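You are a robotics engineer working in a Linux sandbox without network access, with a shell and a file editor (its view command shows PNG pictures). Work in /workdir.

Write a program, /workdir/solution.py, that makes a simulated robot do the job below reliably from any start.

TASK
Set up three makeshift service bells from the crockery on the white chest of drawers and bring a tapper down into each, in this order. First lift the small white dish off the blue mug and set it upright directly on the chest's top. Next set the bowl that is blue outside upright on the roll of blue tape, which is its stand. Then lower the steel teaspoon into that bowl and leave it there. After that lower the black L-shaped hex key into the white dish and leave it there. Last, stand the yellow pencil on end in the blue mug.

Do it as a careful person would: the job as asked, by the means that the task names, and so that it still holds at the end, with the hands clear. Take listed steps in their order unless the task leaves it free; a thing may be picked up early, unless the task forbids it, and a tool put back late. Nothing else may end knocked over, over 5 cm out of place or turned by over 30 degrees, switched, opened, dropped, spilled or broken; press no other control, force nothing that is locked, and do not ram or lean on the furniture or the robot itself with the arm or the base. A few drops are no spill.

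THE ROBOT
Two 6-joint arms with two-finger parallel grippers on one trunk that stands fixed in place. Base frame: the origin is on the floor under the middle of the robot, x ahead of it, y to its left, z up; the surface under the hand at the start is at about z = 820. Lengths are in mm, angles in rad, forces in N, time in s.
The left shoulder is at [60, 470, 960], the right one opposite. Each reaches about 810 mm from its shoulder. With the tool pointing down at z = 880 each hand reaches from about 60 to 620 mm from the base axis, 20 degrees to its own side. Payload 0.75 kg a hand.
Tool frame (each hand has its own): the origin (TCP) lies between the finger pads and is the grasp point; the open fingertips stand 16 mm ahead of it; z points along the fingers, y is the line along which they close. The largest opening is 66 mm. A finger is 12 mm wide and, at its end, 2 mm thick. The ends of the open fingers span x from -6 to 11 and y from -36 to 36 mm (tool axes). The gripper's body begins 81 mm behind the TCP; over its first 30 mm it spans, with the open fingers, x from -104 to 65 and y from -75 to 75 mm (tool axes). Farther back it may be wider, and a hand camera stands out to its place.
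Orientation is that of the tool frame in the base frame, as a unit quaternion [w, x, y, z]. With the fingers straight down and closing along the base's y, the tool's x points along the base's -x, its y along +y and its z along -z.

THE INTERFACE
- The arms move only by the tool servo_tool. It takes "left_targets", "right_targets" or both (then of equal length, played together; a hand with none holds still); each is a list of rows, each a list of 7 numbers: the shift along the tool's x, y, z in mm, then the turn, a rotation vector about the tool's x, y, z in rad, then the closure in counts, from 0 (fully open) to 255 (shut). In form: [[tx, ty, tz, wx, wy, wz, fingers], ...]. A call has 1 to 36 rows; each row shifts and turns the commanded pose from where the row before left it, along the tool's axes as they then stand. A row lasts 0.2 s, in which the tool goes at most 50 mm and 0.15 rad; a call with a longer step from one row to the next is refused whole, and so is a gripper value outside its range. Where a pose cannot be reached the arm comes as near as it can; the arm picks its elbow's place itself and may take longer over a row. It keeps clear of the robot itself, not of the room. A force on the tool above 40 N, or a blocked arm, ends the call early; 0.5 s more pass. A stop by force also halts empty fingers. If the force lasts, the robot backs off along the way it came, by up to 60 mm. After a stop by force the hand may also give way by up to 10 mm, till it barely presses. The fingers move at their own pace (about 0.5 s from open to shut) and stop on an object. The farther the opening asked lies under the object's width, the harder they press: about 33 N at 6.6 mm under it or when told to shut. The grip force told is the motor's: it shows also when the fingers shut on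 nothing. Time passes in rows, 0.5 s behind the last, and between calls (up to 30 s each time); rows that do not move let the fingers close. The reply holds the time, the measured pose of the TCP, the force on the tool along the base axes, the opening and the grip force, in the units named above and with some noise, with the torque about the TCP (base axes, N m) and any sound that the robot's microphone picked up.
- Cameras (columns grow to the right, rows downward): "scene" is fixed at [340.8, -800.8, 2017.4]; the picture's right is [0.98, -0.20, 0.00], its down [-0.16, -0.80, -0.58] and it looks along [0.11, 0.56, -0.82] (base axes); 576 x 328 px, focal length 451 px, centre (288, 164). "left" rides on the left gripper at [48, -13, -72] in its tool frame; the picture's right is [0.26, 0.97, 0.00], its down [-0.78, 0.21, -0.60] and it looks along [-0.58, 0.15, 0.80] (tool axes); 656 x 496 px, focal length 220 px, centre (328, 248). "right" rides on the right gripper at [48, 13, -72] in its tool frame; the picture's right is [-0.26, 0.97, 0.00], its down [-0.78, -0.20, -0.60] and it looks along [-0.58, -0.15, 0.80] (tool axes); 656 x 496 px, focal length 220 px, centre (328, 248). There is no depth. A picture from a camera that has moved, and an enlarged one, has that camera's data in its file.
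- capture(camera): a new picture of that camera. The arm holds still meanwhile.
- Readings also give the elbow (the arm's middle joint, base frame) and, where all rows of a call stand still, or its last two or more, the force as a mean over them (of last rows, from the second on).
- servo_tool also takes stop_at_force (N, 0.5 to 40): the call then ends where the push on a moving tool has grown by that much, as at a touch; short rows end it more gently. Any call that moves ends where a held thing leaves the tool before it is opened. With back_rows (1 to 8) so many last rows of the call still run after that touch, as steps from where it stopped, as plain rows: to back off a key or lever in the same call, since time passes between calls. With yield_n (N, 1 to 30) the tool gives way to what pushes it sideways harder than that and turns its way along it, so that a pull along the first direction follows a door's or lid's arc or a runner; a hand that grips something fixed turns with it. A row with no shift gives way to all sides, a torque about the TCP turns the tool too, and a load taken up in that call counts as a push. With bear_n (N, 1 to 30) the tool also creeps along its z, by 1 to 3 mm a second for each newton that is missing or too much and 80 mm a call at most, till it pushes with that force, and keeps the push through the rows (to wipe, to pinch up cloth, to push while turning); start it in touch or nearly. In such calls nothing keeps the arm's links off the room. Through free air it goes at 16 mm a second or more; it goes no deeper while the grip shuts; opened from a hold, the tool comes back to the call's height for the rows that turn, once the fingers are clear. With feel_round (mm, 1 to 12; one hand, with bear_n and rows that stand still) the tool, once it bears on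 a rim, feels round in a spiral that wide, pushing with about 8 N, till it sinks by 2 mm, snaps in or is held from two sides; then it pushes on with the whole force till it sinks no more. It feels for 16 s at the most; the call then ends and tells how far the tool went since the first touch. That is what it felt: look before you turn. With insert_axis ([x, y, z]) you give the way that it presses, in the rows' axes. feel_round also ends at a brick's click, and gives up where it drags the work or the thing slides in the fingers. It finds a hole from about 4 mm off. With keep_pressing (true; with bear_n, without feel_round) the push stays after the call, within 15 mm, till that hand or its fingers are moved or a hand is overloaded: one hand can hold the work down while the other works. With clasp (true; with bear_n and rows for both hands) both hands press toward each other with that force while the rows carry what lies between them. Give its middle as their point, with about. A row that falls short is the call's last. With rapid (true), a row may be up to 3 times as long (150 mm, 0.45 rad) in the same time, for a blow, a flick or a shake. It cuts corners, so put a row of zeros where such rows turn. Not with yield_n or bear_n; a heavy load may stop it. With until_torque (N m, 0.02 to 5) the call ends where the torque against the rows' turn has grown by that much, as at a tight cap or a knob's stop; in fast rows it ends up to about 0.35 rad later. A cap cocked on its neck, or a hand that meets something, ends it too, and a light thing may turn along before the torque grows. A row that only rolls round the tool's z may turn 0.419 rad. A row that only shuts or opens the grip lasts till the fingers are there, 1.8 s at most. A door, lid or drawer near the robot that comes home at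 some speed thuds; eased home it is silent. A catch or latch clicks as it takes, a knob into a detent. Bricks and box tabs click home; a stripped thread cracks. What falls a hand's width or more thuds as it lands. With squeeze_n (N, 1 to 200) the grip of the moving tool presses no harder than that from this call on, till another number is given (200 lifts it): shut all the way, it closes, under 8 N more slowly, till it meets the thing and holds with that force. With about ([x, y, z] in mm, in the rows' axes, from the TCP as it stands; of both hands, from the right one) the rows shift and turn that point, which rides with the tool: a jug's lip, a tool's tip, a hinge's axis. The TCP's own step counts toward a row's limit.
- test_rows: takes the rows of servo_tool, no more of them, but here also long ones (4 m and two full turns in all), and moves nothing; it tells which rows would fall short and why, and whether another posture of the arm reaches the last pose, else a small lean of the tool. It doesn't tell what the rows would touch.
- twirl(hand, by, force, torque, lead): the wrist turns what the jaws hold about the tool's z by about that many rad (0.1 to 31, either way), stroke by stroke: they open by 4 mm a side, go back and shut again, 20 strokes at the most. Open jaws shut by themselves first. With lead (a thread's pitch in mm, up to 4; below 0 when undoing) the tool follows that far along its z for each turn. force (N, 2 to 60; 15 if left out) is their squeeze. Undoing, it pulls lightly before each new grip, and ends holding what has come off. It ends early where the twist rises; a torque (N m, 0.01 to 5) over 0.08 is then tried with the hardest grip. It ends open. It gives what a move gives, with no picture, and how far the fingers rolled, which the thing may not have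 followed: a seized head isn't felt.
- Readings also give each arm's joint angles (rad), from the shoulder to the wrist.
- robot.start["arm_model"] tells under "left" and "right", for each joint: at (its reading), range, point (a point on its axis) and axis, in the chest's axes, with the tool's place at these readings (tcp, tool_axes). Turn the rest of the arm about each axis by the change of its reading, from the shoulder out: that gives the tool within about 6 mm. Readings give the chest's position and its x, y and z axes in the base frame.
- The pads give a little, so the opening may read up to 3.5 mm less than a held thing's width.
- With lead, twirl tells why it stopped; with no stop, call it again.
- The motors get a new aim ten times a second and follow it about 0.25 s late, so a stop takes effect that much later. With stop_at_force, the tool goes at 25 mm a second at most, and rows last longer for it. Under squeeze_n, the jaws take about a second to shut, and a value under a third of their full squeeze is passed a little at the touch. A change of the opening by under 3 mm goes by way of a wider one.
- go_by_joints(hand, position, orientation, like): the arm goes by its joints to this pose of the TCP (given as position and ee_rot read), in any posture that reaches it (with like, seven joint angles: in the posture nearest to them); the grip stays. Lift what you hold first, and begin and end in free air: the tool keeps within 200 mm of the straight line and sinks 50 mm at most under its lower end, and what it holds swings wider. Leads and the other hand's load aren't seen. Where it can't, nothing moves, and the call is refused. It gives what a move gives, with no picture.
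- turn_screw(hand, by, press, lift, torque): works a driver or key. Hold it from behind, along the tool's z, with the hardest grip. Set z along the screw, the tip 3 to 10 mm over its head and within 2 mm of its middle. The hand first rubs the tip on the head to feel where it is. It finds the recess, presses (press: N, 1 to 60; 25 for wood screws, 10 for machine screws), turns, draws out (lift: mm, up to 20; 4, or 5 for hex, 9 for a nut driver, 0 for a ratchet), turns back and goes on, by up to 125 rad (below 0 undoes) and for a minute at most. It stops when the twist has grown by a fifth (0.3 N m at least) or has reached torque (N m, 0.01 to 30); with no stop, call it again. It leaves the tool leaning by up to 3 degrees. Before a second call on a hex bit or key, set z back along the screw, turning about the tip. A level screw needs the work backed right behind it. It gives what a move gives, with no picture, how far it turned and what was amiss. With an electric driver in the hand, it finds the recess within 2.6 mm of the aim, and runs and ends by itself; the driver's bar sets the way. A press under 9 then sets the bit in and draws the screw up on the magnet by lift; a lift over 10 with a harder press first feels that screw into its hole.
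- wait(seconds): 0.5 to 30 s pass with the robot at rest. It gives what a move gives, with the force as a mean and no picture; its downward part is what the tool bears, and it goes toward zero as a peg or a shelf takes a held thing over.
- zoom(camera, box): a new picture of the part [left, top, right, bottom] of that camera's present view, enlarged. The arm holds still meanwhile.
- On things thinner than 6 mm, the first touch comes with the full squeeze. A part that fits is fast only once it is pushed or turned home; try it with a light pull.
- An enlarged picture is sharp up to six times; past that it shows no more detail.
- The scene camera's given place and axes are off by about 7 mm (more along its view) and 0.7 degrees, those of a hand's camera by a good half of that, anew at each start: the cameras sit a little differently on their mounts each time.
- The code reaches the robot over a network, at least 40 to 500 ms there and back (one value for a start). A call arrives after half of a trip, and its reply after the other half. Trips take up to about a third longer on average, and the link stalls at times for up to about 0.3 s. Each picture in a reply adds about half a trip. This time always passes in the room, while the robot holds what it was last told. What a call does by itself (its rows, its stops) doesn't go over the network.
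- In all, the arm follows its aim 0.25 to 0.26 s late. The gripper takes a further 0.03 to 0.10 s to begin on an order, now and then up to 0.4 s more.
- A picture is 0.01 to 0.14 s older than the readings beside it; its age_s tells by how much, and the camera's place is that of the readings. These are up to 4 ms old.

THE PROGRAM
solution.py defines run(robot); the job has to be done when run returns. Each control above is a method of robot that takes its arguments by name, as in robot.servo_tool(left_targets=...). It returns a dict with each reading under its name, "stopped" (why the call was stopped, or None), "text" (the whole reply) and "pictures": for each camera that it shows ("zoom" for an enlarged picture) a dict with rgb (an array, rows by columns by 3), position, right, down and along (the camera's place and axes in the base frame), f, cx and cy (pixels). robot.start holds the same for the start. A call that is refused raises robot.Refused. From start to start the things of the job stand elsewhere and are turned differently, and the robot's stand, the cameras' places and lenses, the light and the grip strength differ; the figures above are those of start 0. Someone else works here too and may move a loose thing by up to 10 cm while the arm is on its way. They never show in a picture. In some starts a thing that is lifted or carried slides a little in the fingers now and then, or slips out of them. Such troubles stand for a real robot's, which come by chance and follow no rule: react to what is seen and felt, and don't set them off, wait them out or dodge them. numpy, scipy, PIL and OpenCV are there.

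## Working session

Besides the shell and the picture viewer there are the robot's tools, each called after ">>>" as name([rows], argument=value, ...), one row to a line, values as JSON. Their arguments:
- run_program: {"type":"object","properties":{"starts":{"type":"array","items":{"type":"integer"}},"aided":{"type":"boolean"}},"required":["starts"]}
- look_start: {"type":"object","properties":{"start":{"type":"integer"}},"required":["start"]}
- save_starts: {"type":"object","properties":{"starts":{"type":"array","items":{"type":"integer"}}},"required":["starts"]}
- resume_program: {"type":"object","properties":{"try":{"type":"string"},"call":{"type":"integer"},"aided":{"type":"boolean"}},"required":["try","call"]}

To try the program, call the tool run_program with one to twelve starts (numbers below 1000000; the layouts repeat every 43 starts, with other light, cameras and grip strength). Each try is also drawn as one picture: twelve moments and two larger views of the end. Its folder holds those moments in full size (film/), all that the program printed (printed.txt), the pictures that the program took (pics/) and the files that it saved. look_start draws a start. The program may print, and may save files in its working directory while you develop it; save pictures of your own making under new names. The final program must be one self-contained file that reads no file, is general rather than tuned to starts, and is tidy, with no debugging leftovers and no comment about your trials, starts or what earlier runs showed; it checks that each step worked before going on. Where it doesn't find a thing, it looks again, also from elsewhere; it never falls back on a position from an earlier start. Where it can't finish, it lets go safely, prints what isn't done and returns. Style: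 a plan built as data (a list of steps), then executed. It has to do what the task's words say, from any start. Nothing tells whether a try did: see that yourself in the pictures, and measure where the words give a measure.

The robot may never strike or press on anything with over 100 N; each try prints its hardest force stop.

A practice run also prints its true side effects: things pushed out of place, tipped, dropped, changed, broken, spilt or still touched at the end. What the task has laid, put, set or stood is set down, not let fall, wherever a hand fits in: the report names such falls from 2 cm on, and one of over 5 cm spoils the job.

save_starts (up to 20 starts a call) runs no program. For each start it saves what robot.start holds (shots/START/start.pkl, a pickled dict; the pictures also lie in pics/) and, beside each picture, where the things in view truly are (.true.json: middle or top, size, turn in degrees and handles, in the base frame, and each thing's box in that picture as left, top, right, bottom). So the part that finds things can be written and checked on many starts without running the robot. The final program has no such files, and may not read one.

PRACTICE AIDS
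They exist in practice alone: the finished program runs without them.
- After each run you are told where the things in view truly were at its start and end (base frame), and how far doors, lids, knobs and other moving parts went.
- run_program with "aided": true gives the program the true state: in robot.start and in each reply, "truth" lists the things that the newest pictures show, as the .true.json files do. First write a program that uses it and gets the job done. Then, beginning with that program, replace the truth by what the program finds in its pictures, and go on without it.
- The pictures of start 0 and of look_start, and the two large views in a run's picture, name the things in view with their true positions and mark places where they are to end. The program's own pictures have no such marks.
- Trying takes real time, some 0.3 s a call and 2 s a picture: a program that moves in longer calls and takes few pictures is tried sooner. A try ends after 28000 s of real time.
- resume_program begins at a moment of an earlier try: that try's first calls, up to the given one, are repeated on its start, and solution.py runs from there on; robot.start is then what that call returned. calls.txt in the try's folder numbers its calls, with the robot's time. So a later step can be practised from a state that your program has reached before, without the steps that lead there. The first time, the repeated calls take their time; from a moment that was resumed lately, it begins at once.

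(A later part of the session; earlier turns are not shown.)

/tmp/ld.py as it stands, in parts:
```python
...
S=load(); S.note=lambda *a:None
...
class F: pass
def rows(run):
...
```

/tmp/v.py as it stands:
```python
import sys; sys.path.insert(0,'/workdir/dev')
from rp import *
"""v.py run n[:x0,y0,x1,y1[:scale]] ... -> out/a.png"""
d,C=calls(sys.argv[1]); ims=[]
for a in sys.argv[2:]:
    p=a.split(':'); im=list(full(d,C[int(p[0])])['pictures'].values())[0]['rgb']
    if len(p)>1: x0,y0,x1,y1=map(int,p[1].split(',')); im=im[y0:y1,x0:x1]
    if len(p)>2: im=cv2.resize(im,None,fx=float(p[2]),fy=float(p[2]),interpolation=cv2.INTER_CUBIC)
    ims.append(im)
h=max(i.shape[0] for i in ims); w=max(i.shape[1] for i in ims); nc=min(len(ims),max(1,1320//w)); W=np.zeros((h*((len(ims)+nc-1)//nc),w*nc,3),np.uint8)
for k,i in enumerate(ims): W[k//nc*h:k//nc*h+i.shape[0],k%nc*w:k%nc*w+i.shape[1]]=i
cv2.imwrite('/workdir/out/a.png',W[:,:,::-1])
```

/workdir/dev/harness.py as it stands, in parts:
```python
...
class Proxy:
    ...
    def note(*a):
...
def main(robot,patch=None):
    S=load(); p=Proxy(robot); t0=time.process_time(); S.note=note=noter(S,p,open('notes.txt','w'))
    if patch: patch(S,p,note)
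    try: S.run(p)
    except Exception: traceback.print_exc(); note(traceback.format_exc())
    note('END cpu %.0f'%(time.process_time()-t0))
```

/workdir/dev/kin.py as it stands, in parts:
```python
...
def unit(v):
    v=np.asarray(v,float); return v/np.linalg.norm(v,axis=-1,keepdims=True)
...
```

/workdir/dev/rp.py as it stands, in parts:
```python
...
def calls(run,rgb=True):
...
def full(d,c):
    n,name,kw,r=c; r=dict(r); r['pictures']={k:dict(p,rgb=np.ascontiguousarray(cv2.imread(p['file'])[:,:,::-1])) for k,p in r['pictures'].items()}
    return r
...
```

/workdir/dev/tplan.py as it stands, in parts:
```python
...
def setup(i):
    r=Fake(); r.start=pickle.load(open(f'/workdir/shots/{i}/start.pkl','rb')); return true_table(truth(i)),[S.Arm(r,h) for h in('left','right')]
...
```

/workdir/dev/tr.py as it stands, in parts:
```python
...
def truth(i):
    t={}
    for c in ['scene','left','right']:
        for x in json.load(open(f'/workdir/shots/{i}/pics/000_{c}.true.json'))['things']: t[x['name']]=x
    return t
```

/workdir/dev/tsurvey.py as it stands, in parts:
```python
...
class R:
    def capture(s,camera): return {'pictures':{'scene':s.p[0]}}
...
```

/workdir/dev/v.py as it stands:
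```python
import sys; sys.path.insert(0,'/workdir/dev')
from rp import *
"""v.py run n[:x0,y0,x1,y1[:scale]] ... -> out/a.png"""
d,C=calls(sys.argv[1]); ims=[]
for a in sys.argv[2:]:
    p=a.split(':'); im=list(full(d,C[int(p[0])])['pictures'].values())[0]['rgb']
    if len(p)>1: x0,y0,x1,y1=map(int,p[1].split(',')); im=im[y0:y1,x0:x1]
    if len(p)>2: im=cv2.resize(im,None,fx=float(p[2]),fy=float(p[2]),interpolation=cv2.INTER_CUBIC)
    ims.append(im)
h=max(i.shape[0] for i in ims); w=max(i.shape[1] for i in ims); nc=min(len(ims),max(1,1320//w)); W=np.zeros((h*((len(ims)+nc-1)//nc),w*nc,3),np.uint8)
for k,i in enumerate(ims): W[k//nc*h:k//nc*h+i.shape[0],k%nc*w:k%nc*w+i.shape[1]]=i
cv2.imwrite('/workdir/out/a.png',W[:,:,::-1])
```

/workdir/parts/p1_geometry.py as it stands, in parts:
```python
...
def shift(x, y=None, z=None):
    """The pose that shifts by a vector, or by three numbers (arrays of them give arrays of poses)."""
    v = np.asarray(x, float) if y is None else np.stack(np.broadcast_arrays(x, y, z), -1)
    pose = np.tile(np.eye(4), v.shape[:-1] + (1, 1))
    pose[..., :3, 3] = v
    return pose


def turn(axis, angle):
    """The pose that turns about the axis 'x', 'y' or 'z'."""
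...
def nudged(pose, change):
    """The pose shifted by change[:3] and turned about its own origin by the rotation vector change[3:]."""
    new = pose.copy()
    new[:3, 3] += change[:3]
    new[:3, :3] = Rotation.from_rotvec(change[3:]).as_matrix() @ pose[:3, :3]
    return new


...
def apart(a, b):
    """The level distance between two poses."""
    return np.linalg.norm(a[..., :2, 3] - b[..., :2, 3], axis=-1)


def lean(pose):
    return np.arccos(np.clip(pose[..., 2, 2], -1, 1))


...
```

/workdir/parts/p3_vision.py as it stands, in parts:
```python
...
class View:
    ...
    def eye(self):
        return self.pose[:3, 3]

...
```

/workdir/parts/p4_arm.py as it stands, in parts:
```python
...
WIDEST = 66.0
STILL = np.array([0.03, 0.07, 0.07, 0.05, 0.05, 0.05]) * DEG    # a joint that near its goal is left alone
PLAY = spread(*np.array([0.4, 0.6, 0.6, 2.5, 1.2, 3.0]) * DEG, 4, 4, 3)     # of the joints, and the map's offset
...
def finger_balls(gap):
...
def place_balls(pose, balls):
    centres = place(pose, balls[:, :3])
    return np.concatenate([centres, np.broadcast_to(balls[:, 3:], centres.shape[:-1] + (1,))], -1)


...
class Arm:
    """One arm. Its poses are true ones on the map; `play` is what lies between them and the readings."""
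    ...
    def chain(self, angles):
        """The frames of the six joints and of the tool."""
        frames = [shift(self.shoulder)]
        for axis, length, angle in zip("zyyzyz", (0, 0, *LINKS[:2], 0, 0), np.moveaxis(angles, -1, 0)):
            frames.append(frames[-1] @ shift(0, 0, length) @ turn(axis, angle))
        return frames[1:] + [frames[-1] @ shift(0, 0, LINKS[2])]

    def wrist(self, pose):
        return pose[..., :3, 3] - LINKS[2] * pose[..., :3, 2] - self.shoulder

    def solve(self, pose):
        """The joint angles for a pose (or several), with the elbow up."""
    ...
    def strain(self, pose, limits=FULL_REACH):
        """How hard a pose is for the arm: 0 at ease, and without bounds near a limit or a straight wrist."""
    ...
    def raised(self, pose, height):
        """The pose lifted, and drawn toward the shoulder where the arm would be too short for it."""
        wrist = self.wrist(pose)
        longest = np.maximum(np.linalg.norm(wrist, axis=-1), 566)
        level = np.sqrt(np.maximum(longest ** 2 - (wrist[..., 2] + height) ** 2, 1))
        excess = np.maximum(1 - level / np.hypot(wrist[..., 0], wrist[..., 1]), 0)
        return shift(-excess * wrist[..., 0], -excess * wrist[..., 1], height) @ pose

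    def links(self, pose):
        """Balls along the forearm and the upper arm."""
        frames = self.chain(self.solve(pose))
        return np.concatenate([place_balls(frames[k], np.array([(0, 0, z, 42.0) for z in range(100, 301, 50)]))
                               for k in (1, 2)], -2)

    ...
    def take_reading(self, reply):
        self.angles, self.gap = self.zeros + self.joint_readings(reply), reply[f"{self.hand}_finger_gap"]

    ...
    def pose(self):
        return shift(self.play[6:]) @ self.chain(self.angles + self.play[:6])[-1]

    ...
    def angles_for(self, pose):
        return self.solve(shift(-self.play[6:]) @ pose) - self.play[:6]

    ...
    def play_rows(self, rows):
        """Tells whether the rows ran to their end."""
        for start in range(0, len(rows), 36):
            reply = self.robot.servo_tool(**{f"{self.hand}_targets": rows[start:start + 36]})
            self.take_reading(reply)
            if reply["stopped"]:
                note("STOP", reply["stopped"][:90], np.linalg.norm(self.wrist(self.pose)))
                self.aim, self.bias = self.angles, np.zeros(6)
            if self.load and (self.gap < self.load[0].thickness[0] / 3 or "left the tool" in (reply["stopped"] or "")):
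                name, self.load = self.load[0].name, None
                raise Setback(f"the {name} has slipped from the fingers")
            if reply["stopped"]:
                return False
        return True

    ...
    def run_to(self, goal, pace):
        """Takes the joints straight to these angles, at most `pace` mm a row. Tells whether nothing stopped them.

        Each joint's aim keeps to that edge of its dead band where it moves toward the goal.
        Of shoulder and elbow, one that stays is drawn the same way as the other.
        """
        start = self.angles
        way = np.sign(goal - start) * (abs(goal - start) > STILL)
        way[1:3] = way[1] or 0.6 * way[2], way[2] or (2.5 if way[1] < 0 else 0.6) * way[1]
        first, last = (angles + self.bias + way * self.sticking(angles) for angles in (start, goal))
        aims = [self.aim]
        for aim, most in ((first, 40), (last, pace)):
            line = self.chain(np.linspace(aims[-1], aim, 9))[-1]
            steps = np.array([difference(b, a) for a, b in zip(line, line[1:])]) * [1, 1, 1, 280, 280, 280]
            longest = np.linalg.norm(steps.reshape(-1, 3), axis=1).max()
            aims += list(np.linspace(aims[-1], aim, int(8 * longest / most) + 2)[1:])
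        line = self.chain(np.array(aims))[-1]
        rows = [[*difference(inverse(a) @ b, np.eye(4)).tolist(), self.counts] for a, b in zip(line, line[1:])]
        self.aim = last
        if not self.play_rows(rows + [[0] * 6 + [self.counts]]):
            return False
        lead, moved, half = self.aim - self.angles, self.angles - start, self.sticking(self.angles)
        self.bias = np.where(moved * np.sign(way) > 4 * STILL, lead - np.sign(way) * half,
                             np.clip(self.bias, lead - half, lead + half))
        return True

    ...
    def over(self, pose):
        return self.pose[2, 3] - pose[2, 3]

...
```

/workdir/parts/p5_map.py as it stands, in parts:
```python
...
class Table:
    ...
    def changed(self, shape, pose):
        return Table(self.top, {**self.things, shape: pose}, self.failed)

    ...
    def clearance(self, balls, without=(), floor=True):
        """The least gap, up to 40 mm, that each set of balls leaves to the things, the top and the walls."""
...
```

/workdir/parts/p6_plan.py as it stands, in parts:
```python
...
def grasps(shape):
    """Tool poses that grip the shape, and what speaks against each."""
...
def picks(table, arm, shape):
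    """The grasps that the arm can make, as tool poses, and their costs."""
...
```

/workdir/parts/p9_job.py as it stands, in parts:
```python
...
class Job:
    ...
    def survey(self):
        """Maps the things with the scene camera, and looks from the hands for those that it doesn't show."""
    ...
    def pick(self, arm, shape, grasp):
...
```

```bash
cd /workdir; grep -v locate runs/018_start18/notes.txt | sed -n '/^  4[5-9]/,$p' | cut -c1-230; cat dev/tplan.py; cat dev/exp_bowl.py | head -50; cat dev/load.py dev/rp.py
```

```text
  46 map mug 0.97 dish 0.82 bowl 1.00 tape 1.00 bott 0.66 
  46 map penc 0.94 hex  1.00 spoo 0.71 
  46 MAP mug [ 525 -186  819] t0 | bowl [ 688 -116  820] t0 | tape [543 179 820] t0 | bott [523 395 819] t0 | penc [ 404 -145  819] t0 | hex  [415 139 820] t0 | spoo [391   7 820] t0 | dish [479 -87 820] t0
  46 TRUTH dish [475 -92 831] y16 t0 | bowl [ 682 -122  854] y-13 t0 | tape [538 174 832] y11 t0 | poon [384   5 827] y-139 t0 |  key [401 123 822] y142 t0 | ncil [ 400 -151  824] y86 t0 | mug [ 521 -174  867] y87 t0 
  46 MOVE bowl right 4.3 [550.7  34.  820. ] tilt 34 
  51 find bowl 1.00/0.60/2.42 [ 0.1 -0.2 -0.  -0.1 -0.  -0.2]  @ [ 682 -122] z[820 888] y-13 t0
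  57 find bowl 0.99/0.50/2.43 [-0.1 -0.1  0.1 -0.1  0.  -0.2]  @ [ 682 -122] z[820 888] y-13 t0
  62 descend [26.4  6.8 -2.9] [-2.6  0.4 -2.9 -0.4  0.6  0.2] 
  63 shut 0.0 [-0.6 -0.3 -2.  -0.1  0.1 -0.1]  @ [703 -68] z[820 888] y-12 t0
  63 SETBACK the fingers have no sound grip on the bowl  @ [703 -68] z[820 888] y-12 t0
  71 map mug 0.98 dish 0.84 bowl? 1.00 tape 1.00 bott 0.66 
  71 map penc 0.94 hex  1.00 spoo 0.73 
  71 MAP mug [ 525 -186  819] t0 | tape [543 178 820] t0 | bott [523 395 819] t0 | penc [ 404 -145  819] t0 | hex  [415 139 820] t0 | spoo [391   7 820] t0 | dish [479 -87 820] t0 | bowl [709 -62 820] t0
  71 TRUTH dish [475 -92 831] y16 t0 | bowl [703 -68 854] y-12 t0 | tape [538 174 832] y11 t0 | poon [384   5 827] y-139 t0 |  key [401 123 822] y142 t0 | ncil [ 400 -151  824] y86 t0 | mug [ 521 -174  867] y87 t0 
  74 map mug 0.97 dish 0.82 bowl 1.00 tape 1.00 bott 0.66 
  74 map penc 0.94 hex  1.00 spoo 0.72 
  74 MAP mug [ 525 -186  819] t0 | tape [543 178 820] t0 | bott [523 395 819] t0 | penc [ 404 -145  819] t0 | hex  [415 139 820] t0 | spoo [391   7 820] t0 | dish [479 -87 820] t0 | bowl [709 -62 820] t0
  74 TRUTH dish [475 -92 831] y16 t0 | bowl [703 -68 854] y-12 t0 | tape [538 174 832] y11 t0 | poon [384   5 827] y-139 t0 |  key [401 123 822] y142 t0 | ncil [ 400 -151  824] y86 t0 | mug [ 521 -174  867] y87 t0 
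  77 map mug 0.97 dish 0.82 bowl 1.00 tape 1.00 bott 0.66 
  77 map penc 0.94 hex  1.00 spoo 0.72 
  77 MAP mug [ 525 -186  819] t0 | tape [543 178 820] t0 | bott [523 395 819] t0 | penc [ 404 -145  819] t0 | hex  [415 139 820] t0 | spoo [391   7 820] t0 | dish [479 -87 820] t0 | bowl [709 -62 820] t0
  77 TRUTH dish [475 -92 831] y16 t0 | bowl [703 -68 854] y-12 t0 | tape [538 174 832] y11 t0 | poon [384   5 827] y-139 t0 |  key [401 123 822] y142 t0 | ncil [ 400 -151  824] y86 t0 | mug [ 521 -174  867] y87 t0 
  77 END cpu 34 
import sys; sys.path.insert(0,'/workdir/dev'); from tsurvey import *; from tr import truth
from multiprocessing import Pool
np.set_printoptions(precision=0)
def setup(i):
    r=Fake(); r.start=pickle.load(open(f'/workdir/shots/{i}/start.pkl','rb')); return true_table(truth(i)),[S.Arm(r,h) for h in('left','right')]
def one(i):
    t,arms=setup(i); out=[]; t0=time.time()
    for k,step in enumerate(S.PLAN):
        for n in range(3):
            m=S.choose_move(t,arms,step,S.PLAN[k+1:])
            if m.arm is None: out.append(step.thing.name+' NONE'); break
            rel=m.end@S.inverse(S.lying(step.thing,t.things[step.thing]))@m.grasp; D=lambda p:np.linalg.norm(m.arm.wrist(p))
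            if m.cost>1.2 or step.thing is S.BOWL: out.append('%s%s %.1f t%.0f/%.0f D%.0f/%.0f'%(step.thing.name[:3],m.arm.hand[0].upper(),m.cost,180-S.lean(m.grasp)/S.DEG,180-S.lean(rel)/S.DEG,D(m.grasp),D(rel))+' r%.0f/%.0f'%(S.apart(m.grasp,S.shift(m.arm.shoulder)),S.apart(rel,S.shift(m.arm.shoulder)))+'>'*(m.spot is not None))
            t=t.changed(step.thing,m.end)
            if m.spot is None or k==0: break
    return '%d (%.0fs) '%(i,time.time()-t0)+' | '.join(out)
if __name__=='__main__':
    for l in Pool(2).imap(one,[int(a) for a in sys.argv[1:]] or range(32)): print(l,flush=True)
import numpy as np
def patch(cases):
  def p(S,px,note):
    DEG=S.DEG; B=S.BOWL
    def run(job):
        job.survey(); job.attempt(S.PLAN[0]); job.survey(); home=np.r_[job.table.things[B][:2,3],820]; B.reach=597; B.thickness=(1,16)
        def tb():
            t=px.truth['cereal bowl']; return np.array(t['centre']),t['tilt'],t['yaw']
        for tilt,depth,dfl,k,D in cases:
            r=np.interp(68-depth,B.section[4:,1],B.section[4:,0]); B.grips=[(r,68-depth,np.arctan2(73.3-r,depth)/DEG+dfl,tilt)]; S.SKEW[0]=k
            opts=[(abs(np.linalg.norm(a.wrist(g))-D)/10+c/4,a,g) for a in job.arms for g,c in zip(*S.picks(job.table,a,B))]
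            if not opts: note('R',tilt,depth,'infeasible'); continue
            _,arm,g=min(opts,key=lambda o:o[0]); out=['R t%d d%d f%d k%.1f D%.0f:'%(tilt,depth,dfl,k,np.linalg.norm(arm.wrist(g)))]; P=job.table.things[B]; h0=S.inverse(g)@P
            def st(): out.append('| gap %.1f t%.0f seen %s'%(arm.gap,tb()[1],np.rint(S.difference(arm.load[1],h0)*[1,1,1,57,57,57]).astype(int)))
            try:
                job.pick(arm,B,g); st(); up=arm.raised(g,90); w=S.unit(arm.wrist(g)*[1,1,0])
                arm.travel([up,S.shift(-w*30)@up,up]); px.wait(seconds=8); job.look(arm); st(); job.put_on_top(arm,home)
            except S.Setback as e: out.append(str(e))
            note(*out); job.let_go(arm,home); job.park(); S.update_map(job.camera.view(),job.table,[B])
        return []
    S.Job.run=run
  return p
import glob,types,sys
def load(pattern='/workdir/parts/p*.py'):
    m=types.ModuleType('sol'); sys.modules['sol']=m
    for f in sorted(glob.glob(pattern)): exec(compile(open(f).read(),f,'exec'),m.__dict__)
    return m
"""Replays a logged run offline."""
import pickle,glob,cv2,numpy as np,os
def calls(run,rgb=True):
    d=glob.glob(f'/workdir/runs/{run}')[0]; f=open(d+'/calls.pkl','rb'); out=[]
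    while True:
        try: out.append(pickle.load(f))
        except (EOFError,pickle.UnpicklingError): break
    files=sorted(glob.glob(d+'/pics/*.png'),key=lambda f:(int(os.path.basename(f).split('_')[0]),f)); k=0
    for c in out:
        for cam in sorted(c[3]['pictures']):
            if k<len(files): c[3]['pictures'][cam]['file']=files[k]; assert cam in files[k][-10:],(cam,files[k])
            k+=1
    return d,out
def full(d,c):
    n,name,kw,r=c; r=dict(r); r['pictures']={k:dict(p,rgb=np.ascontiguousarray(cv2.imread(p['file'])[:,:,::-1])) for k,p in r['pictures'].items()}
    return r
def pic(run,n):
    d,c=calls(run); return list(full(d,c[n])['pictures'].values())[0]['rgb']
class End(BaseException): pass
class Replay:
    class Refused(Exception): pass
    def __init__(s,run,stop=10**9):
        s.d,s.c=calls(run); s.start=full(s.d,s.c[0]); s.n=0; s.stop=stop; s.truth={t['name']:t for t in s.start.get('truth',[])}
    def __getattr__(s,name):
        def call(**kw):
            s.n+=1
            if s.n>=len(s.c) or s.n>s.stop: raise End('end')
            if s.c[s.n][1]!=name: raise End('diverged at %d: %s, logged %s'%(s.n,name,s.c[s.n][1]))
            r=full(s.d,s.c[s.n])
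            for t in r.get('truth',[]): s.truth[t['name']]=t
            return r
        return call
```

```bash
cd /workdir; cat dev/rs.py; head -30 dev/tsurvey.py; cat dev/tr.py
```

```text
import sys,re,glob,itertools
for d in sorted(glob.glob('/workdir/runs/%s_start*'%sys.argv[1])):
    print('==',d[14:]); o=[]
    for l in open(d+'/notes.txt'):
        w=l.split()
        if len(w)<2: continue
        if w[1]=='STOP': o.append('S%s:%s'%(w[0],w[-1][:3]))
        elif w[1]=='descend': o.append('d'+re.sub(r'\s+',' ',l.split('descend')[1].split(']')[0]).replace('[ ','[').strip()+']')
        elif w[1]=='touch': o.append('t'+str([round(float(x)) for x in l.split('[')[1].split(']')[0].split()]).replace(',',''))
        elif w[1]=='R' or 'Error' in l: print(' '.join(o)); print('  ',l.strip()); o=[]
    print(' '.join(o))
"""Offline test of the survey on logged scene pictures."""
import sys,time,os; os.environ['OMP_NUM_THREADS']='1'; sys.path.insert(0,'/workdir/dev'); from looks import *; cv2.setNumThreads(1)
def surveys(run):
    if os.path.exists(glob.glob('/workdir/runs/'+run)[0]+'/log.pkl'):
        L=pickle.load(open('/workdir/runs/'+run+'/log.pkl','rb')); yield [L[0]['pic']]+[l['pic'] for l in L if l['tag']=='tile'],L[-1]['truth']; return
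    d,C=calls(run); T={}
    for k,c in enumerate(C):
        for t in c[3].get('truth',[]): T[t['name']]=t
        if c[1]=='capture' and c[2]['camera']=='scene':
            j=k+1
            while j<len(C) and C[j][1]=='zoom': j+=1
            yield [list(full(d,x)['pictures'].values())[0] for x in C[k:j]],dict(T)
class R:
    def capture(s,camera): return {'pictures':{'scene':s.p[0]}}
    def zoom(s,camera,box): return {'pictures':{'zoom':s.p[box]}}
def centre(s,P):
    c={'hex key':(0,15.5,2.5),'spoon':(0,0,7),'pencil':(0,0,3.7),'bottle':(0,0,106)}.get(s.name,(0,0,s.height/2)); return S.place(P,[c])[0]
def test(run,verbose=False):
    r=R(); cam=S.SceneCamera(r); cam.boxes=lambda v:range(1,len(r.p)); table=None; ims=[]
    for n,(r.p,T) in enumerate(surveys(run)):
        t0=time.time(); v=cam.view(); table=table or S.Table(cam.top); got={}
        S.note=lambda *a:got.update(seen=a[1],unsure=a[2])
        S.update_map(v,table,S.THINGS); out=[]; base=cam.top[:3,3]-T['white chest top']['top']; bad=False
        for s,x in got['seen'].items():
            if N[s.name] not in T: out.append('%s(%.2f)?'%(s.name[:4],x.quality)); continue
            t=T[N[s.name]]; e=np.zeros(3)+99 if x.pose is None else centre(s,x.pose)-t['centre']-base+([0,18.5,0] if s is S.MUG else 0)
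            wrong=np.linalg.norm(e)>7 or x.quality<S.LIKELY
            if x.pose is not None and isinstance(s,S.Slim) and t['tilt']<5: wrong|=abs((np.arctan2(x.pose[1,0],x.pose[0,0])/S.DEG-t['yaw']+180)%360-180)>5
            tl=' t%.0f/%.0f'%(S.lean(x.pose)/S.DEG,t['tilt']) if x.pose is not None and max(S.lean(x.pose)/S.DEG,t['tilt'])>2 else ''
            if wrong or verbose or x.quality<0.6: out.append('%s%s %.2f/%.2f/%.2f %s%s'%('!!'*int(wrong),s.name[:4],x.support,x.share,x.colour,np.rint(e).astype(int),tl))
import json,numpy as np
def truth(i):
    t={}
    for c in ['scene','left','right']:
        for x in json.load(open(f'/workdir/shots/{i}/pics/000_{c}.true.json'))['things']: t[x['name']]=x
    return t
```

```bash
cd /workdir; cat > /tmp/e1.py <<'E'
import sys; sys.path.insert(0,'/workdir/dev'); from ed import *
sub('p4_arm','''            if reply["stopped"]:
                note("STOP", reply["stopped"][:90], np.linalg.norm(self.wrist(self.pose)))
                self.aim, self.bias = self.angles, np.zeros(6)
''','''            short = "out of reach" in reply["text"]
            if reply["stopped"]:
                note("STOP", reply["stopped"][:90], np.linalg.norm(self.wrist(self.pose)))
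                self.aim, self.bias = self.angles, np.zeros(6)
            elif short:
                note("SHORT", reply["text"].split("out of reach")[1][:150])
                self.aim = self.angles + self.bias
''')
sub('p4_arm','''            if reply["stopped"]:
                return False
''','''            if reply["stopped"] or short:
                return False
''')
sub('p4_arm','''        start = self.angles
        way = np.sign''','''        start, goal = self.angles, np.clip(goal, *JOINT_RANGES)
        way = np.sign''')
sub('p4_arm','''STILL = np''','''JOINT_RANGES = np.array([(-3, -1.2, 0.25, -3, 0.1, -3), (3, 1.39, 3, 3, 2.16, 3)])
STILL = np''')
E
python /tmp/e1.py; cat > /tmp/z.py <<'E'
import sys; sys.path.insert(0,'/workdir/dev'); from tplan import *
np.set_printoptions(precision=3,suppress=True)
t,arms=setup(18)
for a in arms: print(a.zeros)
B=S.BOWL; t=t.changed(B,S.shift(703,-68,820)).changed(S.DISH,S.shift(475,-92,820)); B.reach=np.array([597,900.])
a=arms[1]; P,c=S.picks(t,a,B)
for k in np.argsort(c)[:8]: w=a.wrist(P[k]); print('%.1f'%c[k],'D%.0f rw%.0f rt%.0f tilt %.0f'%(np.linalg.norm(w),np.hypot(*w[:2]),S.apart(P[k],S.shift(a.shoulder)),180-S.lean(P[k])/S.DEG),a.solve(P[k]))
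E
python /tmp/z.py
```

```text
[ 0.001  0.194 -0.197  0.001 -0.001 -0.001]
[-0.001  0.196 -0.196  0.    -0.    -0.   ]
1.7 D582 rw579 rt720 tilt 47 [ 0.579  1.195  0.566  0.388  0.622 -0.896]
1.8 D581 rw579 rt716 tilt 47 [ 0.56   1.192  0.572 -0.483  0.657  1.036]
2.3 D589 rw586 rt732 tilt 47 [ 0.481  1.242  0.474 -0.074  0.609  0.462]
2.5 D586 rw583 rt705 tilt 47 [ 0.499  1.22   0.517  0.653  0.813 -1.324]
3.9 D589 rw587 rt702 tilt 47 [ 0.639  1.246  0.467 -0.687  0.889  1.397]
```

```bash
cd /workdir; cat > dev/resume.py <<'E'
"""Rebuilds the job's state at a call of an earlier run, for resumed tries."""
import numpy as np, types
from rp import calls, full
def job_at(S,px,run,upto):
    d,C=calls(run); now=px.start; px.start=full(d,C[0]); job=S.Job(px); px.start=now
    for n,name,kw,r in C[1:upto+1]:
        if name!='servo_tool': continue
        a=job.arms[0 if 'left_targets' in kw else 1]; a.take_reading(r); P=a.chain(a.aim)[-1]
        for t in kw[a.hand+'_targets']: P=P@S.nudged(np.eye(4),np.array(t[:6]))
        a.aim=a.angles if r['stopped'] else a.solve(P); a.counts=t[6]
    for a in job.arms: a.take_reading(now); a.looked_from=a.angles
    return job
def patch(run,upto,body=None):
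    def p(S,px,note):
        job=job_at(S,px,run,upto); S.Job.__new__=lambda cls,robot:job; S.Job.__init__=lambda s,robot:None
        if body: S.Job.run=lambda job:body(S,px,note,job) or []
    return p
E
cat > dev/exp_far.py <<'E'
import numpy as np
def body(S,px,note,job):
    DEG=S.DEG; B=S.BOWL; B.reach=np.array([597,900.]); job.survey(); arm=job.arms[1]
    P,c=S.picks(job.table,arm,B); g=P[c.argmin()]
    class Stop(Exception): pass
    shut=arm.shut
    def sh(): shut(); raise Stop
    arm.shut=sh
    try: job.pick(arm,B,g)
    except Stop: pass
    note('GRIPPED',arm.gap)
E
cat > solution.py <<'E'
import os, sys
os.environ['OMP_NUM_THREADS']='1'; os.environ['OPENBLAS_NUM_THREADS']='1'
sys.path.insert(0,'/workdir/dev')
import harness, resume, exp_far
def run(robot): harness.main(robot,resume.patch('018_start18',77,exp_far.body))
E
tail -3 runs/018_start18/calls.txt
```

```text
75 135.6 s capture
76 135.8 s zoom
77 136.0 s zoom
```

>>> resume_program(try="018_start18", call=77, aided=true)

```text
start 18: the program ran to its end; ended at 179 s after 21 calls; force stops 0; side effects: bowl is still touched; picture: runs/020_start18/film.png
truly, at the start (base frame, mm): small dish middle [520.0, -191.0, 926.0], turned 90.0 degrees; white chest top top [561.0, 100.0, 820.0], turned -90.0 degrees; cereal bowl middle [682.0, -122.0, 854.0], turned -13.0 degrees; masking tape middle [538.0, 174.0, 832.0], turned 11.0 degrees; teaspoon middle [384.0, 5.0, 827.0], turned -139.0 degrees; hex key middle [401.0, 123.0, 822.0], turned 142.0 degrees; pencil middle [400.0, -151.0, 824.0], turned 86.0 degrees; mug middle [520.0, -173.0, 867.0], turned 90.0 degrees; lid middle [520.0, 399.0, 1030.0], turned -110.0 degrees; water bottle middle [520.0, 399.0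, 926.0], turned -110.0 degrees
truly, at the end (base frame, mm): small dish middle [475.0, -92.0, 831.0], turned 16.0 degrees; white chest top top [561.0, 100.0, 820.0], turned -90.0 degrees; cereal bowl middle [699.0, -70.0, 856.0], turned -9.0 degrees; masking tape middle [538.0, 174.0, 832.0], turned 11.0 degrees; teaspoon middle [384.0, 5.0, 827.0], turned -139.0 degrees; hex key middle [401.0, 123.0, 822.0], turned 142.0 degrees; pencil middle [400.0, -151.0, 824.0], turned 86.0 degrees; mug middle [521.0, -174.0, 867.0], turned 87.0 degrees; top white chest drawer middle [495.0, 100.0, 696.0], slid to 0.0 (shut 0.0, open 343.0)
truly, parts that move: top white chest drawer slides from 0 (shut) to 343 (open) mm: 0 at the start, 0 to 0 on the way, 0 at the end; second white chest drawer slides from 0 (shut) to 343 (open) mm: 0 at the start, 0 to 0 on the way, 0 at the end
The three bells are set up, each with its tapper.
```

```bash
cd /workdir; cat runs/020_start18/notes.txt | cut -c1-200; tail -4 runs/020_start18/calls.txt; head -3 runs/020_start18/calls.txt; ls runs/020_start18/pics
```

```text
   3 map mug? 0.97 dish? 0.81 bowl? 1.00 tape? 1.00 bott? 0.66 
   3 map penc? 0.94 hex ? 1.00 spoo? 0.81 
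   3 MAP mug [ 525 -186  819] t0 | dish [479 -87 820] t0 | bowl [709 -62 820] t0 | tape [543 179 820] t0 | bott [523 395 819] t0 | penc [ 404 -145  819] t0 | hex  [415 140 820] t0 | spoo [391   7 820]
   3 TRUTH dish [475 -92 831] y16 t0 | bowl [703 -68 854] y-12 t0 | tape [538 174 832] y11 t0 | poon [384   5 827] y-139 t0 |  key [401 123 822] y142 t0 | ncil [ 400 -151  824] y86 t0 | mug [ 521 -174
   6 locate 0.90 [ 0.7  0.5 -0.3 -4.1 -0.5  2.9] [-2.5 14.   2.2] 
  10 locate 1.00 [ 0.7  0.5 -0.3 -4.3 -0.6  2.9] [-0.8 14.5  1.7] 
  10 find bowl 1.00/0.56/2.42 [-0.1 -0.   0.  -0.  -0.  -0. ] 
  15 locate 0.82 [ 0.7  0.5 -0.3 -4.  -0.6  2.6] [-0.2 14.2  1.6] 
  15 find bowl 0.78/0.56/2.43 [-0.3 -0.1  0.2 -0.2 -0.1 -0.1] 
  20 descend [25.7  5.8 -4.8] [-3.3 -0.2 -4.8 -0.5  0.6  0.2] 
  21 GRIPPED 11.5 
  21 END cpu 17 
95 174.4 s servo_tool
96 175.8 s servo_tool
97 177.1 s servo_tool
98 179.3 s servo_tool
1 1.9 s servo_tool
2 3.1 s servo_tool
3 6.2 s servo_tool
095_zoom.json
095_zoom.png
096_scene.json
096_scene.png
097_zoom.json
097_zoom.png
098_zoom.json
098_zoom.png
102_right.json
102_right.png
107_right.json
107_right.png
113_right.json
113_right.png
```

```bash
cd /workdir; cat > dev/resume.py <<'E'
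"""Rebuilds the job's state at a call of an earlier run, for resumed tries."""
import numpy as np, types
from rp import calls, full
def job_at(S,px,runs):
    d,C=calls(runs[0][0]); now=px.start; px.start=full(d,C[0]); job=S.Job(px); px.start=now
    for run,upto in runs:
      for n,name,kw,r in calls(run)[1][1:upto+1]:
        if name!='servo_tool': continue
        a=job.arms[0 if 'left_targets' in kw else 1]; a.take_reading(r); P=a.chain(a.aim)[-1]
        for t in kw[a.hand+'_targets']: P=P@S.nudged(np.eye(4),np.array(t[:6]))
        a.aim=a.angles if r['stopped'] else a.solve(P); a.counts=t[6]
    for a in job.arms: a.take_reading(now); a.looked_from=a.angles
    return job
def patch(runs,body=None):
    def p(S,px,note):
        job=job_at(S,px,runs); S.Job.__new__=lambda cls,robot:job; S.Job.__init__=lambda s,robot:None
        if body: S.Job.run=lambda job:body(S,px,note,job) or []
    return p
E
sed -i 's/^def calls(run,rgb=True):/def calls(run,rgb=True):/; s/; assert cam in files\[k\]\[-10:\],(cam,files\[k\])//' dev/rp.py
cat >> dev/exp_far.py <<'E'
def setup(S,px,note,job):
    arm=job.arms[1]; DEG=S.DEG; arm.play=np.r_[np.array([0.7,0.5,-0.3,-4,-0.6,2.6])*DEG,-0.2,14.2,1.6]; arm.bias=np.array([0,-0.9,0,0,0,0])*DEG
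    last={}; st=px.r.servo_tool
    def step(goal,pace=12,look=False):
        q=arm.angles.copy(); ok=arm.run_to(goal,pace); w=arm.wrist(arm.pose); x=''
        if look: px.capture(camera='right'); t=px.truth['cereal bowl']; x='%s t%.0f'%(np.array(t['centre']),t['tilt'])
        note('step',ok,'z%.1f D%.0f s%.0f'%(arm.pose[2,3],np.linalg.norm(w),np.hypot(*w[:2])+S.apart(arm.pose,S.shift(arm.shoulder))),'dq',((arm.angles-q)/DEG)[[1,2,4]],'lead',((arm.aim-arm.angles)/DEG)[[1,2,4]],'bias',(arm.bias/DEG)[[1,2,4]],'gap',arm.gap,x); return ok
    return arm,step
def A(S,px,note,job):
    arm,step=setup(S,px,note,job); P=arm.pose; u=S.unit(arm.wrist(P)*[1,1,0])
    for k in range(1,16):
        d=(P[:3,3]-arm.pose[:3,3])@u
        step(arm.angles_for(S.shift(-u*(d+min(2+k,12))+S.UP*6)@P),look=k%3==0)
def B(S,px,note,job):
    arm,step=setup(S,px,note,job); DEG=S.DEG; P=arm.pose
    for k in range(1,12):
        arm.bias[1]=max(arm.bias[1],-2*DEG)
        step(arm.angles_for(arm.raised(P,arm.over(P)+8)) if 0 else arm.angles+np.array([0,-0.8,0,0,0.8,0])*DEG,look=k%3==0)
E
cat > solution.py <<'E'
import os, sys
os.environ['OMP_NUM_THREADS']='1'; os.environ['OPENBLAS_NUM_THREADS']='1'
sys.path.insert(0,'/workdir/dev')
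import harness, resume, exp_far
def run(robot): harness.main(robot,resume.patch([('018_start18',77),('020_start18',21)],exp_far.A))
E
```

```text
(no output)
```

>>> resume_program(try="020_start18", call=98, aided=true)

```text
start 18: the program ran to its end; ended at 201 s after 20 calls; force stops 1, the hardest at 40 N; side effects: mug was pushed out of place; mug is still touched; bowl is still touched; picture: runs/021_start18/film.png
truly, at the start (base frame, mm): small dish middle [520.0, -191.0, 926.0], turned 90.0 degrees; white chest top top [561.0, 100.0, 820.0], turned -90.0 degrees; cereal bowl middle [682.0, -122.0, 854.0], turned -13.0 degrees; masking tape middle [538.0, 174.0, 832.0], turned 11.0 degrees; teaspoon middle [384.0, 5.0, 827.0], turned -139.0 degrees; hex key middle [401.0, 123.0, 822.0], turned 142.0 degrees; pencil middle [400.0, -151.0, 824.0], turned 86.0 degrees; mug middle [520.0, -173.0, 867.0], turned 90.0 degrees; lid middle [520.0, 399.0, 1030.0], turned -110.0 degrees; water bottle middle [520.0, 399.0, 926.0], turned -110.0 degrees
truly, at the end (base frame, mm): small dish middle [475.0, -92.0, 831.0], turned 16.0 degrees; white chest top top [561.0, 100.0, 820.0], turned -90.0 degrees; cereal bowl middle [582.0, -147.0, 863.0], turned -10.0 degrees; masking tape middle [538.0, 174.0, 832.0], turned 11.0 degrees; teaspoon middle [384.0, 5.0, 827.0], turned -139.0 degrees; hex key middle [401.0, 123.0, 822.0], turned 142.0 degrees; pencil middle [400.0, -151.0, 824.0], turned 86.0 degrees; mug middle [457.0, -231.0, 868.0], turned 107.0 degrees; top white chest drawer middle [495.0, 100.0, 696.0], slid to 0.0 (shut 0.0, open 343.0)
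truly, parts that move: top white chest drawer slides from 0 (shut) to 343 (open) mm: 0 at the start, 0 to 0 on the way, 0 at the end
The three bells are set up, each with its tapper.
```

```bash
cd /workdir; cut -c1-170 runs/021_start18/notes.txt; sed -i 's/exp_far.A/exp_far.B/' solution.py
```

```text
   1 step True z875.6 D585 s1301 dq [-0.7  1.1  0. ] lead [-2.7  0.7 -0.2] bias [-1.6  0.5 -0.1] gap 11.2  
   2 step True z875.7 D578 s1286 dq [-2.2  4.2 -1.5] lead [-2.3 -0.7  0.1] bias [-1.2 -1.   0.2] gap 11.2  
   4 step True z875.9 D573 s1277 dq [-1.3  2.6 -1. ] lead [-3.3  0.2 -0.6] bias [-2.2 -0.1 -0.5] gap 11.2 [688. -80. 856.] t3 
   5 STOP stopped in row 3 (right hand): the force on the tool passed its limit at 40 N (the reading 567.5290015512148 
   5 step False z875.3 D568 s1265 dq [-1.5  3.  -1.5] lead [0. 0. 0.] bias [0. 0. 0.] gap 11.2  
   6 step True z876.1 D561 s1251 dq [-1.7  3.1 -0.9] lead [-1.9  1.  -0.9] bias [-0.8  0.7 -0.8] gap 11.2  
   8 step True z874.9 D551 s1232 dq [-2.2  4.6 -2.6] lead [-2.3  0.8 -0.6] bias [-1.2  0.5 -0.5] gap 11.2 [668. -90. 856.] t3 
   9 step True z875.5 D541 s1212 dq [-2.2  4.1 -1.4] lead [-2.7  0.5 -0.5] bias [-1.6  0.2 -0.4] gap 11.2  
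  10 step True z881.3 D530 s1191 dq [-2.6  4.1 -1.7] lead [-2.7  0.5 -0.4] bias [-1.7  0.3 -0.3] gap 11.2  
  12 step True z882.8 D519 s1168 dq [-2.3  4.1 -1.4] lead [-2.5  0.3 -0.3] bias [-1.5  0.1 -0.2] gap 11.2 [ 643. -107.  864.] t4 
  13 step True z883.2 D508 s1147 dq [-2.   3.6 -0.8] lead [-2.5  0.7 -0.8] bias [-1.5  0.4 -0.7] gap 11.2  
  14 step True z882.1 D495 s1119 dq [-2.3  4.5 -1.9] lead [-2.2  0.3 -0.6] bias [-1.3  0.  -0.6] gap 11.2  
  16 step True z882.5 D482 s1096 dq [-2.   3.8 -1.5] lead [-2.1  0.2 -0.2] bias [-1.2 -0.1 -0.2] gap 11.2 [ 612. -127.  863.] t4 
  17 step True z882.6 D473 s1075 dq [-1.7  2.9 -0.7] lead [-2.1  0.5 -0.1] bias [-1.2  0.3 -0. ] gap 11.2  
  18 step True z881.2 D459 s1048 dq [-1.9  3.9 -0.5] lead [-1.9  0.1 -0.3] bias [-1.1 -0.2 -0.2] gap 11.2  
  20 step True z882.6 D448 s1026 dq [-1.9  3.1 -0.9] lead [-2.   0.4 -0.5] bias [-1.1  0.2 -0.4] gap 11.2 [ 582. -147.  863.] t4 
  20 END cpu 0 
```

>>> resume_program(try="020_start18", call=98, aided=true)

```text
start 18: the program ran to its end; ended at 194 s after 14 calls; force stops 2, the hardest at 40 N; side effects: bowl is still touched; picture: runs/022_start18/film.png
truly, at the start (base frame, mm): small dish middle [520.0, -191.0, 926.0], turned 90.0 degrees; white chest top top [561.0, 100.0, 820.0], turned -90.0 degrees; cereal bowl middle [682.0, -122.0, 854.0], turned -13.0 degrees; masking tape middle [538.0, 174.0, 832.0], turned 11.0 degrees; teaspoon middle [384.0, 5.0, 827.0], turned -139.0 degrees; hex key middle [401.0, 123.0, 822.0], turned 142.0 degrees; pencil middle [400.0, -151.0, 824.0], turned 86.0 degrees; mug middle [520.0, -173.0, 867.0], turned 90.0 degrees; lid middle [520.0, 399.0, 1030.0], turned -110.0 degrees; water bottle middle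 [520.0, 399.0, 926.0], turned -110.0 degrees
truly, at the end (base frame, mm): small dish middle [475.0, -92.0, 831.0], turned 16.0 degrees; white chest top top [561.0, 100.0, 820.0], turned -90.0 degrees; cereal bowl middle [699.0, -86.0, 864.0], turned -12.0 degrees; masking tape middle [538.0, 174.0, 832.0], turned 11.0 degrees; teaspoon middle [384.0, 5.0, 827.0], turned -139.0 degrees; hex key middle [401.0, 123.0, 822.0], turned 142.0 degrees; pencil middle [400.0, -151.0, 824.0], turned 86.0 degrees; mug middle [521.0, -174.0, 867.0], turned 87.0 degrees; top white chest drawer middle [495.0, 100.0, 696.0], slid to 0.0 (shut 0.0, open 343.0)
truly, parts that move: top white chest drawer slides from 0 (shut) to 343 (open) mm: 0 at the start, 0 to 0 on the way, 0 at the end
The three bells are set up, each with its tapper.
```

```bash
cd /workdir; cut -c1-170 runs/022_start18/notes.txt
```

```text
   1 step True z876.8 D588 s1305 dq [ 0.  -0.7  1.6] lead [-2.8 -0.  -0.7] bias [-1.7  0.3 -0.8] gap 11.2  
   2 STOP stopped in row 3 (right hand): the force on the tool passed its limit at 40 N (the reading 587.5295828237178 
   2 step False z876.2 D588 s1303 dq [-0.1  0.3  0.1] lead [0. 0. 0.] bias [0. 0. 0.] gap 11.2  
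   4 step True z877.0 D588 s1304 dq [ 0.  -0.1  0.2] lead [-1.9 -0.6  0.7] bias [-0.8 -0.3  0.6] gap 11.2 [699. -74. 856.] t2 
   5 step True z879.2 D589 s1302 dq [-0.1 -0.7  1.6] lead [-2.6 -0.3 -0.1] bias [-1.5 -0.  -0.2] gap 11.2  
   6 step True z881.5 D589 s1302 dq [-0.1 -0.3  0.6] lead [-3.3 -0.5  0.1] bias [-2.2 -0.2 -0. ] gap 11.2  
   8 step True z883.8 D590 s1302 dq [ 0.  -0.5  0.8] lead [-3.9 -0.4  0.1] bias [-2.8 -0.1 -0. ] gap 11.2 [699. -78. 862.] t2 
   9 step True z885.5 D590 s1301 dq [-0.1 -0.2  0.7] lead [-3.8 -0.6  0.2] bias [-2.7 -0.3  0.1] gap 11.2  
  10 STOP stopped in row 3 (right hand): the force on the tool passed its limit at 40 N (the reading 590.3525879961727 
  10 step False z885.8 D590 s1301 dq [ 0.  -0.1  0.3] lead [0. 0. 0.] bias [0. 0. 0.] gap 11.2  
  12 step True z885.2 D590 s1301 dq [0.  0.1 0. ] lead [-1.9 -0.8  0.9] bias [-0.8 -0.5  0.8] gap 11.2 [700. -82. 863.] t1 
  13 step True z886.6 D591 s1298 dq [-0.1 -0.3  1.4] lead [-2.6 -0.9  0.3] bias [-1.5 -0.6  0.2] gap 11.2  
  14 step True z888.0 D591 s1298 dq [-0.1 -0.2  0.3] lead [-3.3 -1.1  0.8] bias [-2.2 -0.9  0.7] gap 11.2  
  14 END cpu 0 
```

```bash
cd /workdir; cat > /tmp/lift3.py <<'E'
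import sys; sys.path.insert(0,'/tmp')
from ld import *
out=[]
for d in sorted(glob.glob('/workdir/runs/01[5-8]_*')):
    run=os.path.basename(d); R=list(rows(run)); f=F(); f.start=calls(run)[1][0][3]; a=S.Arm(f,'left')
    for k in range(1,len(R)-2):
        x=R[k]
        if x['grip']>15 and R[k-1]['grip']<10 and 8.3<x['gap']<16 and x['z']<900:
            P=a.chain(x['q'])[-1]; s=np.hypot(*a.wrist(P)[:2])+S.apart(P,S.shift(a.shoulder)); y=R[k+1]
            out.append((s,'%s %s D%.0f dz %.0f lead %.1f %s'%(run[1:],x['h'][0],x['D'],y['z']-x['z'],(y['aim']-y['q'])[1]*57.3,'STOP'*y['stop'])))
for s,t in sorted(out): print('%.0f'%s,t)
E
python /tmp/lift3.py | paste - - | column -t -s$'\t'
```

```text
bash: column: command not found
```

```bash
cd /workdir; python /tmp/lift3.py | paste - -
```

```text
907 18_start17 r D434 dz 38 lead -2.1 	934 18_start22 l D459 dz 38 lead -1.8 
941 18_start1 l D452 dz 37 lead -2.0 	996 18_start17 r D491 dz 40 lead -2.7 
1011 18_start20 l D501 dz 35 lead -2.2 	1035 18_start8 l D505 dz 38 lead -3.4 
1047 18_start13 r D505 dz 36 lead -3.0 	1116 18_start9 l D536 dz 37 lead -2.9 
1118 18_start1 r D541 dz 38 lead -3.1 	1126 18_start8 r D540 dz 37 lead -2.9 
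1129 17_start16 l D518 dz 43 lead -2.7 	1138 18_start26 r D549 dz 39 lead -2.9 
1138 17_start16 l D549 dz 39 lead -2.5 	1146 17_start16 l D534 dz 40 lead -2.4 
1150 18_start17 l D552 dz 34 lead -3.4 	1153 18_start19 r D554 dz 49 lead -2.6 
1169 18_start26 l D557 dz 44 lead -1.4 	1178 17_start16 l D593 dz 51 lead -3.1 
1183 16_start2 r D591 dz 42 lead -2.9 	1183 18_start22 r D564 dz 36 lead -3.4 
1183 18_start16 r D542 dz 32 lead -3.0 	1186 18_start16 l D575 dz 45 lead -2.9 
1193 16_start16 r D581 dz 14 lead 0.0 STOP	1195 16_start2 r D592 dz 51 lead -3.3 
1197 17_start2 r D589 dz 42 lead -2.5 	1200 16_start2 r D590 dz 38 lead -2.7 
1205 18_start9 r D576 dz 42 lead -3.4 	1214 18_start20 r D556 dz 34 lead -3.0 
1239 17_start2 r D581 dz 40 lead -2.4 	1241 18_start8 l D569 dz 3 lead 0.0 STOP
1252 18_start25 l D576 dz 6 lead 0.0 STOP	1255 16_start16 r D566 dz 1 lead 0.0 STOP
1257 16_start16 r D556 dz 1 lead 0.0 STOP	1259 18_start13 l D579 dz 2 lead 0.0 STOP
1264 18_start13 l D582 dz -1 lead 0.0 STOP	1264 17_start2 r D576 dz 39 lead -3.7 
1266 16_start2 r D578 dz 3 lead 0.0 STOP	1267 17_start2 r D569 dz 6 lead -6.1 
1269 16_start16 r D567 dz -1 lead 0.0 STOP	1270 17_start16 r D567 dz -1 lead 0.0 STOP
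1271 18_start13 l D587 dz 3 lead 0.0 STOP	1274 16_start16 r D580 dz -1 lead 0.0 STOP
1277 16_start2 r D584 dz 1 lead 0.0 STOP	1281 17_start2 r D587 dz 4 lead 0.0 STOP
1282 16_start2 r D590 dz 1 lead 0.0 STOP	
```

```bash
cd /workdir; cat > /tmp/z.py <<'E'
import sys; sys.path.insert(0,'/workdir/dev'); from tplan import *
np.set_printoptions(precision=1,suppress=True,linewidth=200)
t,arms=setup(20); sh=S.shift
for s,P in ((S.BOWL,sh(494,219,837)),(S.DISH,sh(401,-41,820)),(S.SPOON,sh(515,138,820)@S.turn('z',-146*S.DEG))): t=t.changed(s,P)
P,c=S.grasps(S.SPOON); P=t.things[S.SPOON]@P
for a in arms:
    print(a.strain(P).reshape(4,-1))
    body=np.concatenate([S.place_balls(P,a.body),a.links(P)],-2)
    print(t.clearance(body,(S.SPOON,)).reshape(4,-1)); 
    for o in (30,16): print(t.clearance(S.place_balls(P,S.finger_balls(o)),(S.SPOON,),floor=False).reshape(4,-1))
    break
E
python /tmp/z.py; python dev/v.py 018_start20 252
```

```text
[[inf inf inf 0.7 0.1 0.  0.  0.  0.  0.2 1.  inf inf inf]
 [inf inf inf 0.5 0.1 0.  0.  0.  0.  0.1 0.6 inf inf inf]
 [inf inf inf 0.3 0.1 0.  0.  0.  0.  0.1 0.4 inf inf inf]
 [inf inf 2.  0.2 0.  0.  0.  0.  0.  0.1 0.3 inf inf inf]]
[[ -2.1  -2.1   8.4  -0.3   3.7  -6.5 -20.5 -19.   -1.5   5.2   6.4   5.3  -5.6   2.5]
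 [-11.1  -1.8   2.3  -4.1   3.8  -5.3 -11.  -14.5  -2.1   6.8   9.5   6.5  -6.1  -7. ]
 [-18.8  -1.8  -6.4  -6.6   4.3  -6.1   0.5  -4.2  -1.9   8.8   9.5   5.4  -6.4 -18.4]
 [-17.3  -2.  -14.1  -6.9   4.5  -1.2   2.5   7.   -0.8   7.5   9.5   2.2  -5.3 -22.1]]
[[-15.  -14.2  -8.8  -8.7  -9.6  -9.1 -13.8 -14.9  -8.3  -8.1  -9.2 -10.4 -15.3  -8.8]
 [-15.3 -10.5  -9.3  -7.3  -8.2 -15.3 -12.1 -13.1  -9.6  -9.1  -7.8  -8.9 -13.1 -15.1]
 [-15.   -8.5  -8.2  -9.4  -9.2 -14.4 -10.5 -13.3 -15.5  -8.3  -8.2  -9.4 -10.1 -15.4]
 [-10.8  -8.2  -8.2  -8.6 -13.7 -14.6  -1.   -8.6 -15.6 -11.   -9.   -9.1  -9.  -13.9]]
[[-12.  -13.2 -10.9  -7.3  -7.8 -13.3 -12.9 -12.4  -9.7  -7.9  -7.1 -14.9 -12.4  -4.9]
 [-12.5 -14.6  -8.8  -7.4  -8.9 -12.  -14.8 -13.8 -12.   -8.8  -7.3 -10.5 -13.6 -12. ]
 [-12.7 -10.4  -8.2  -7.2 -13.4 -12.5  -6.5 -13.6 -12.2  -9.9  -7.4  -7.9 -14.6 -11.9]
 [-13.5  -7.9  -6.4 -11.5 -13.1 -12.4   2.7  -4.6 -12.1 -14.1  -7.9  -6.4 -11.  -12.6]]
```

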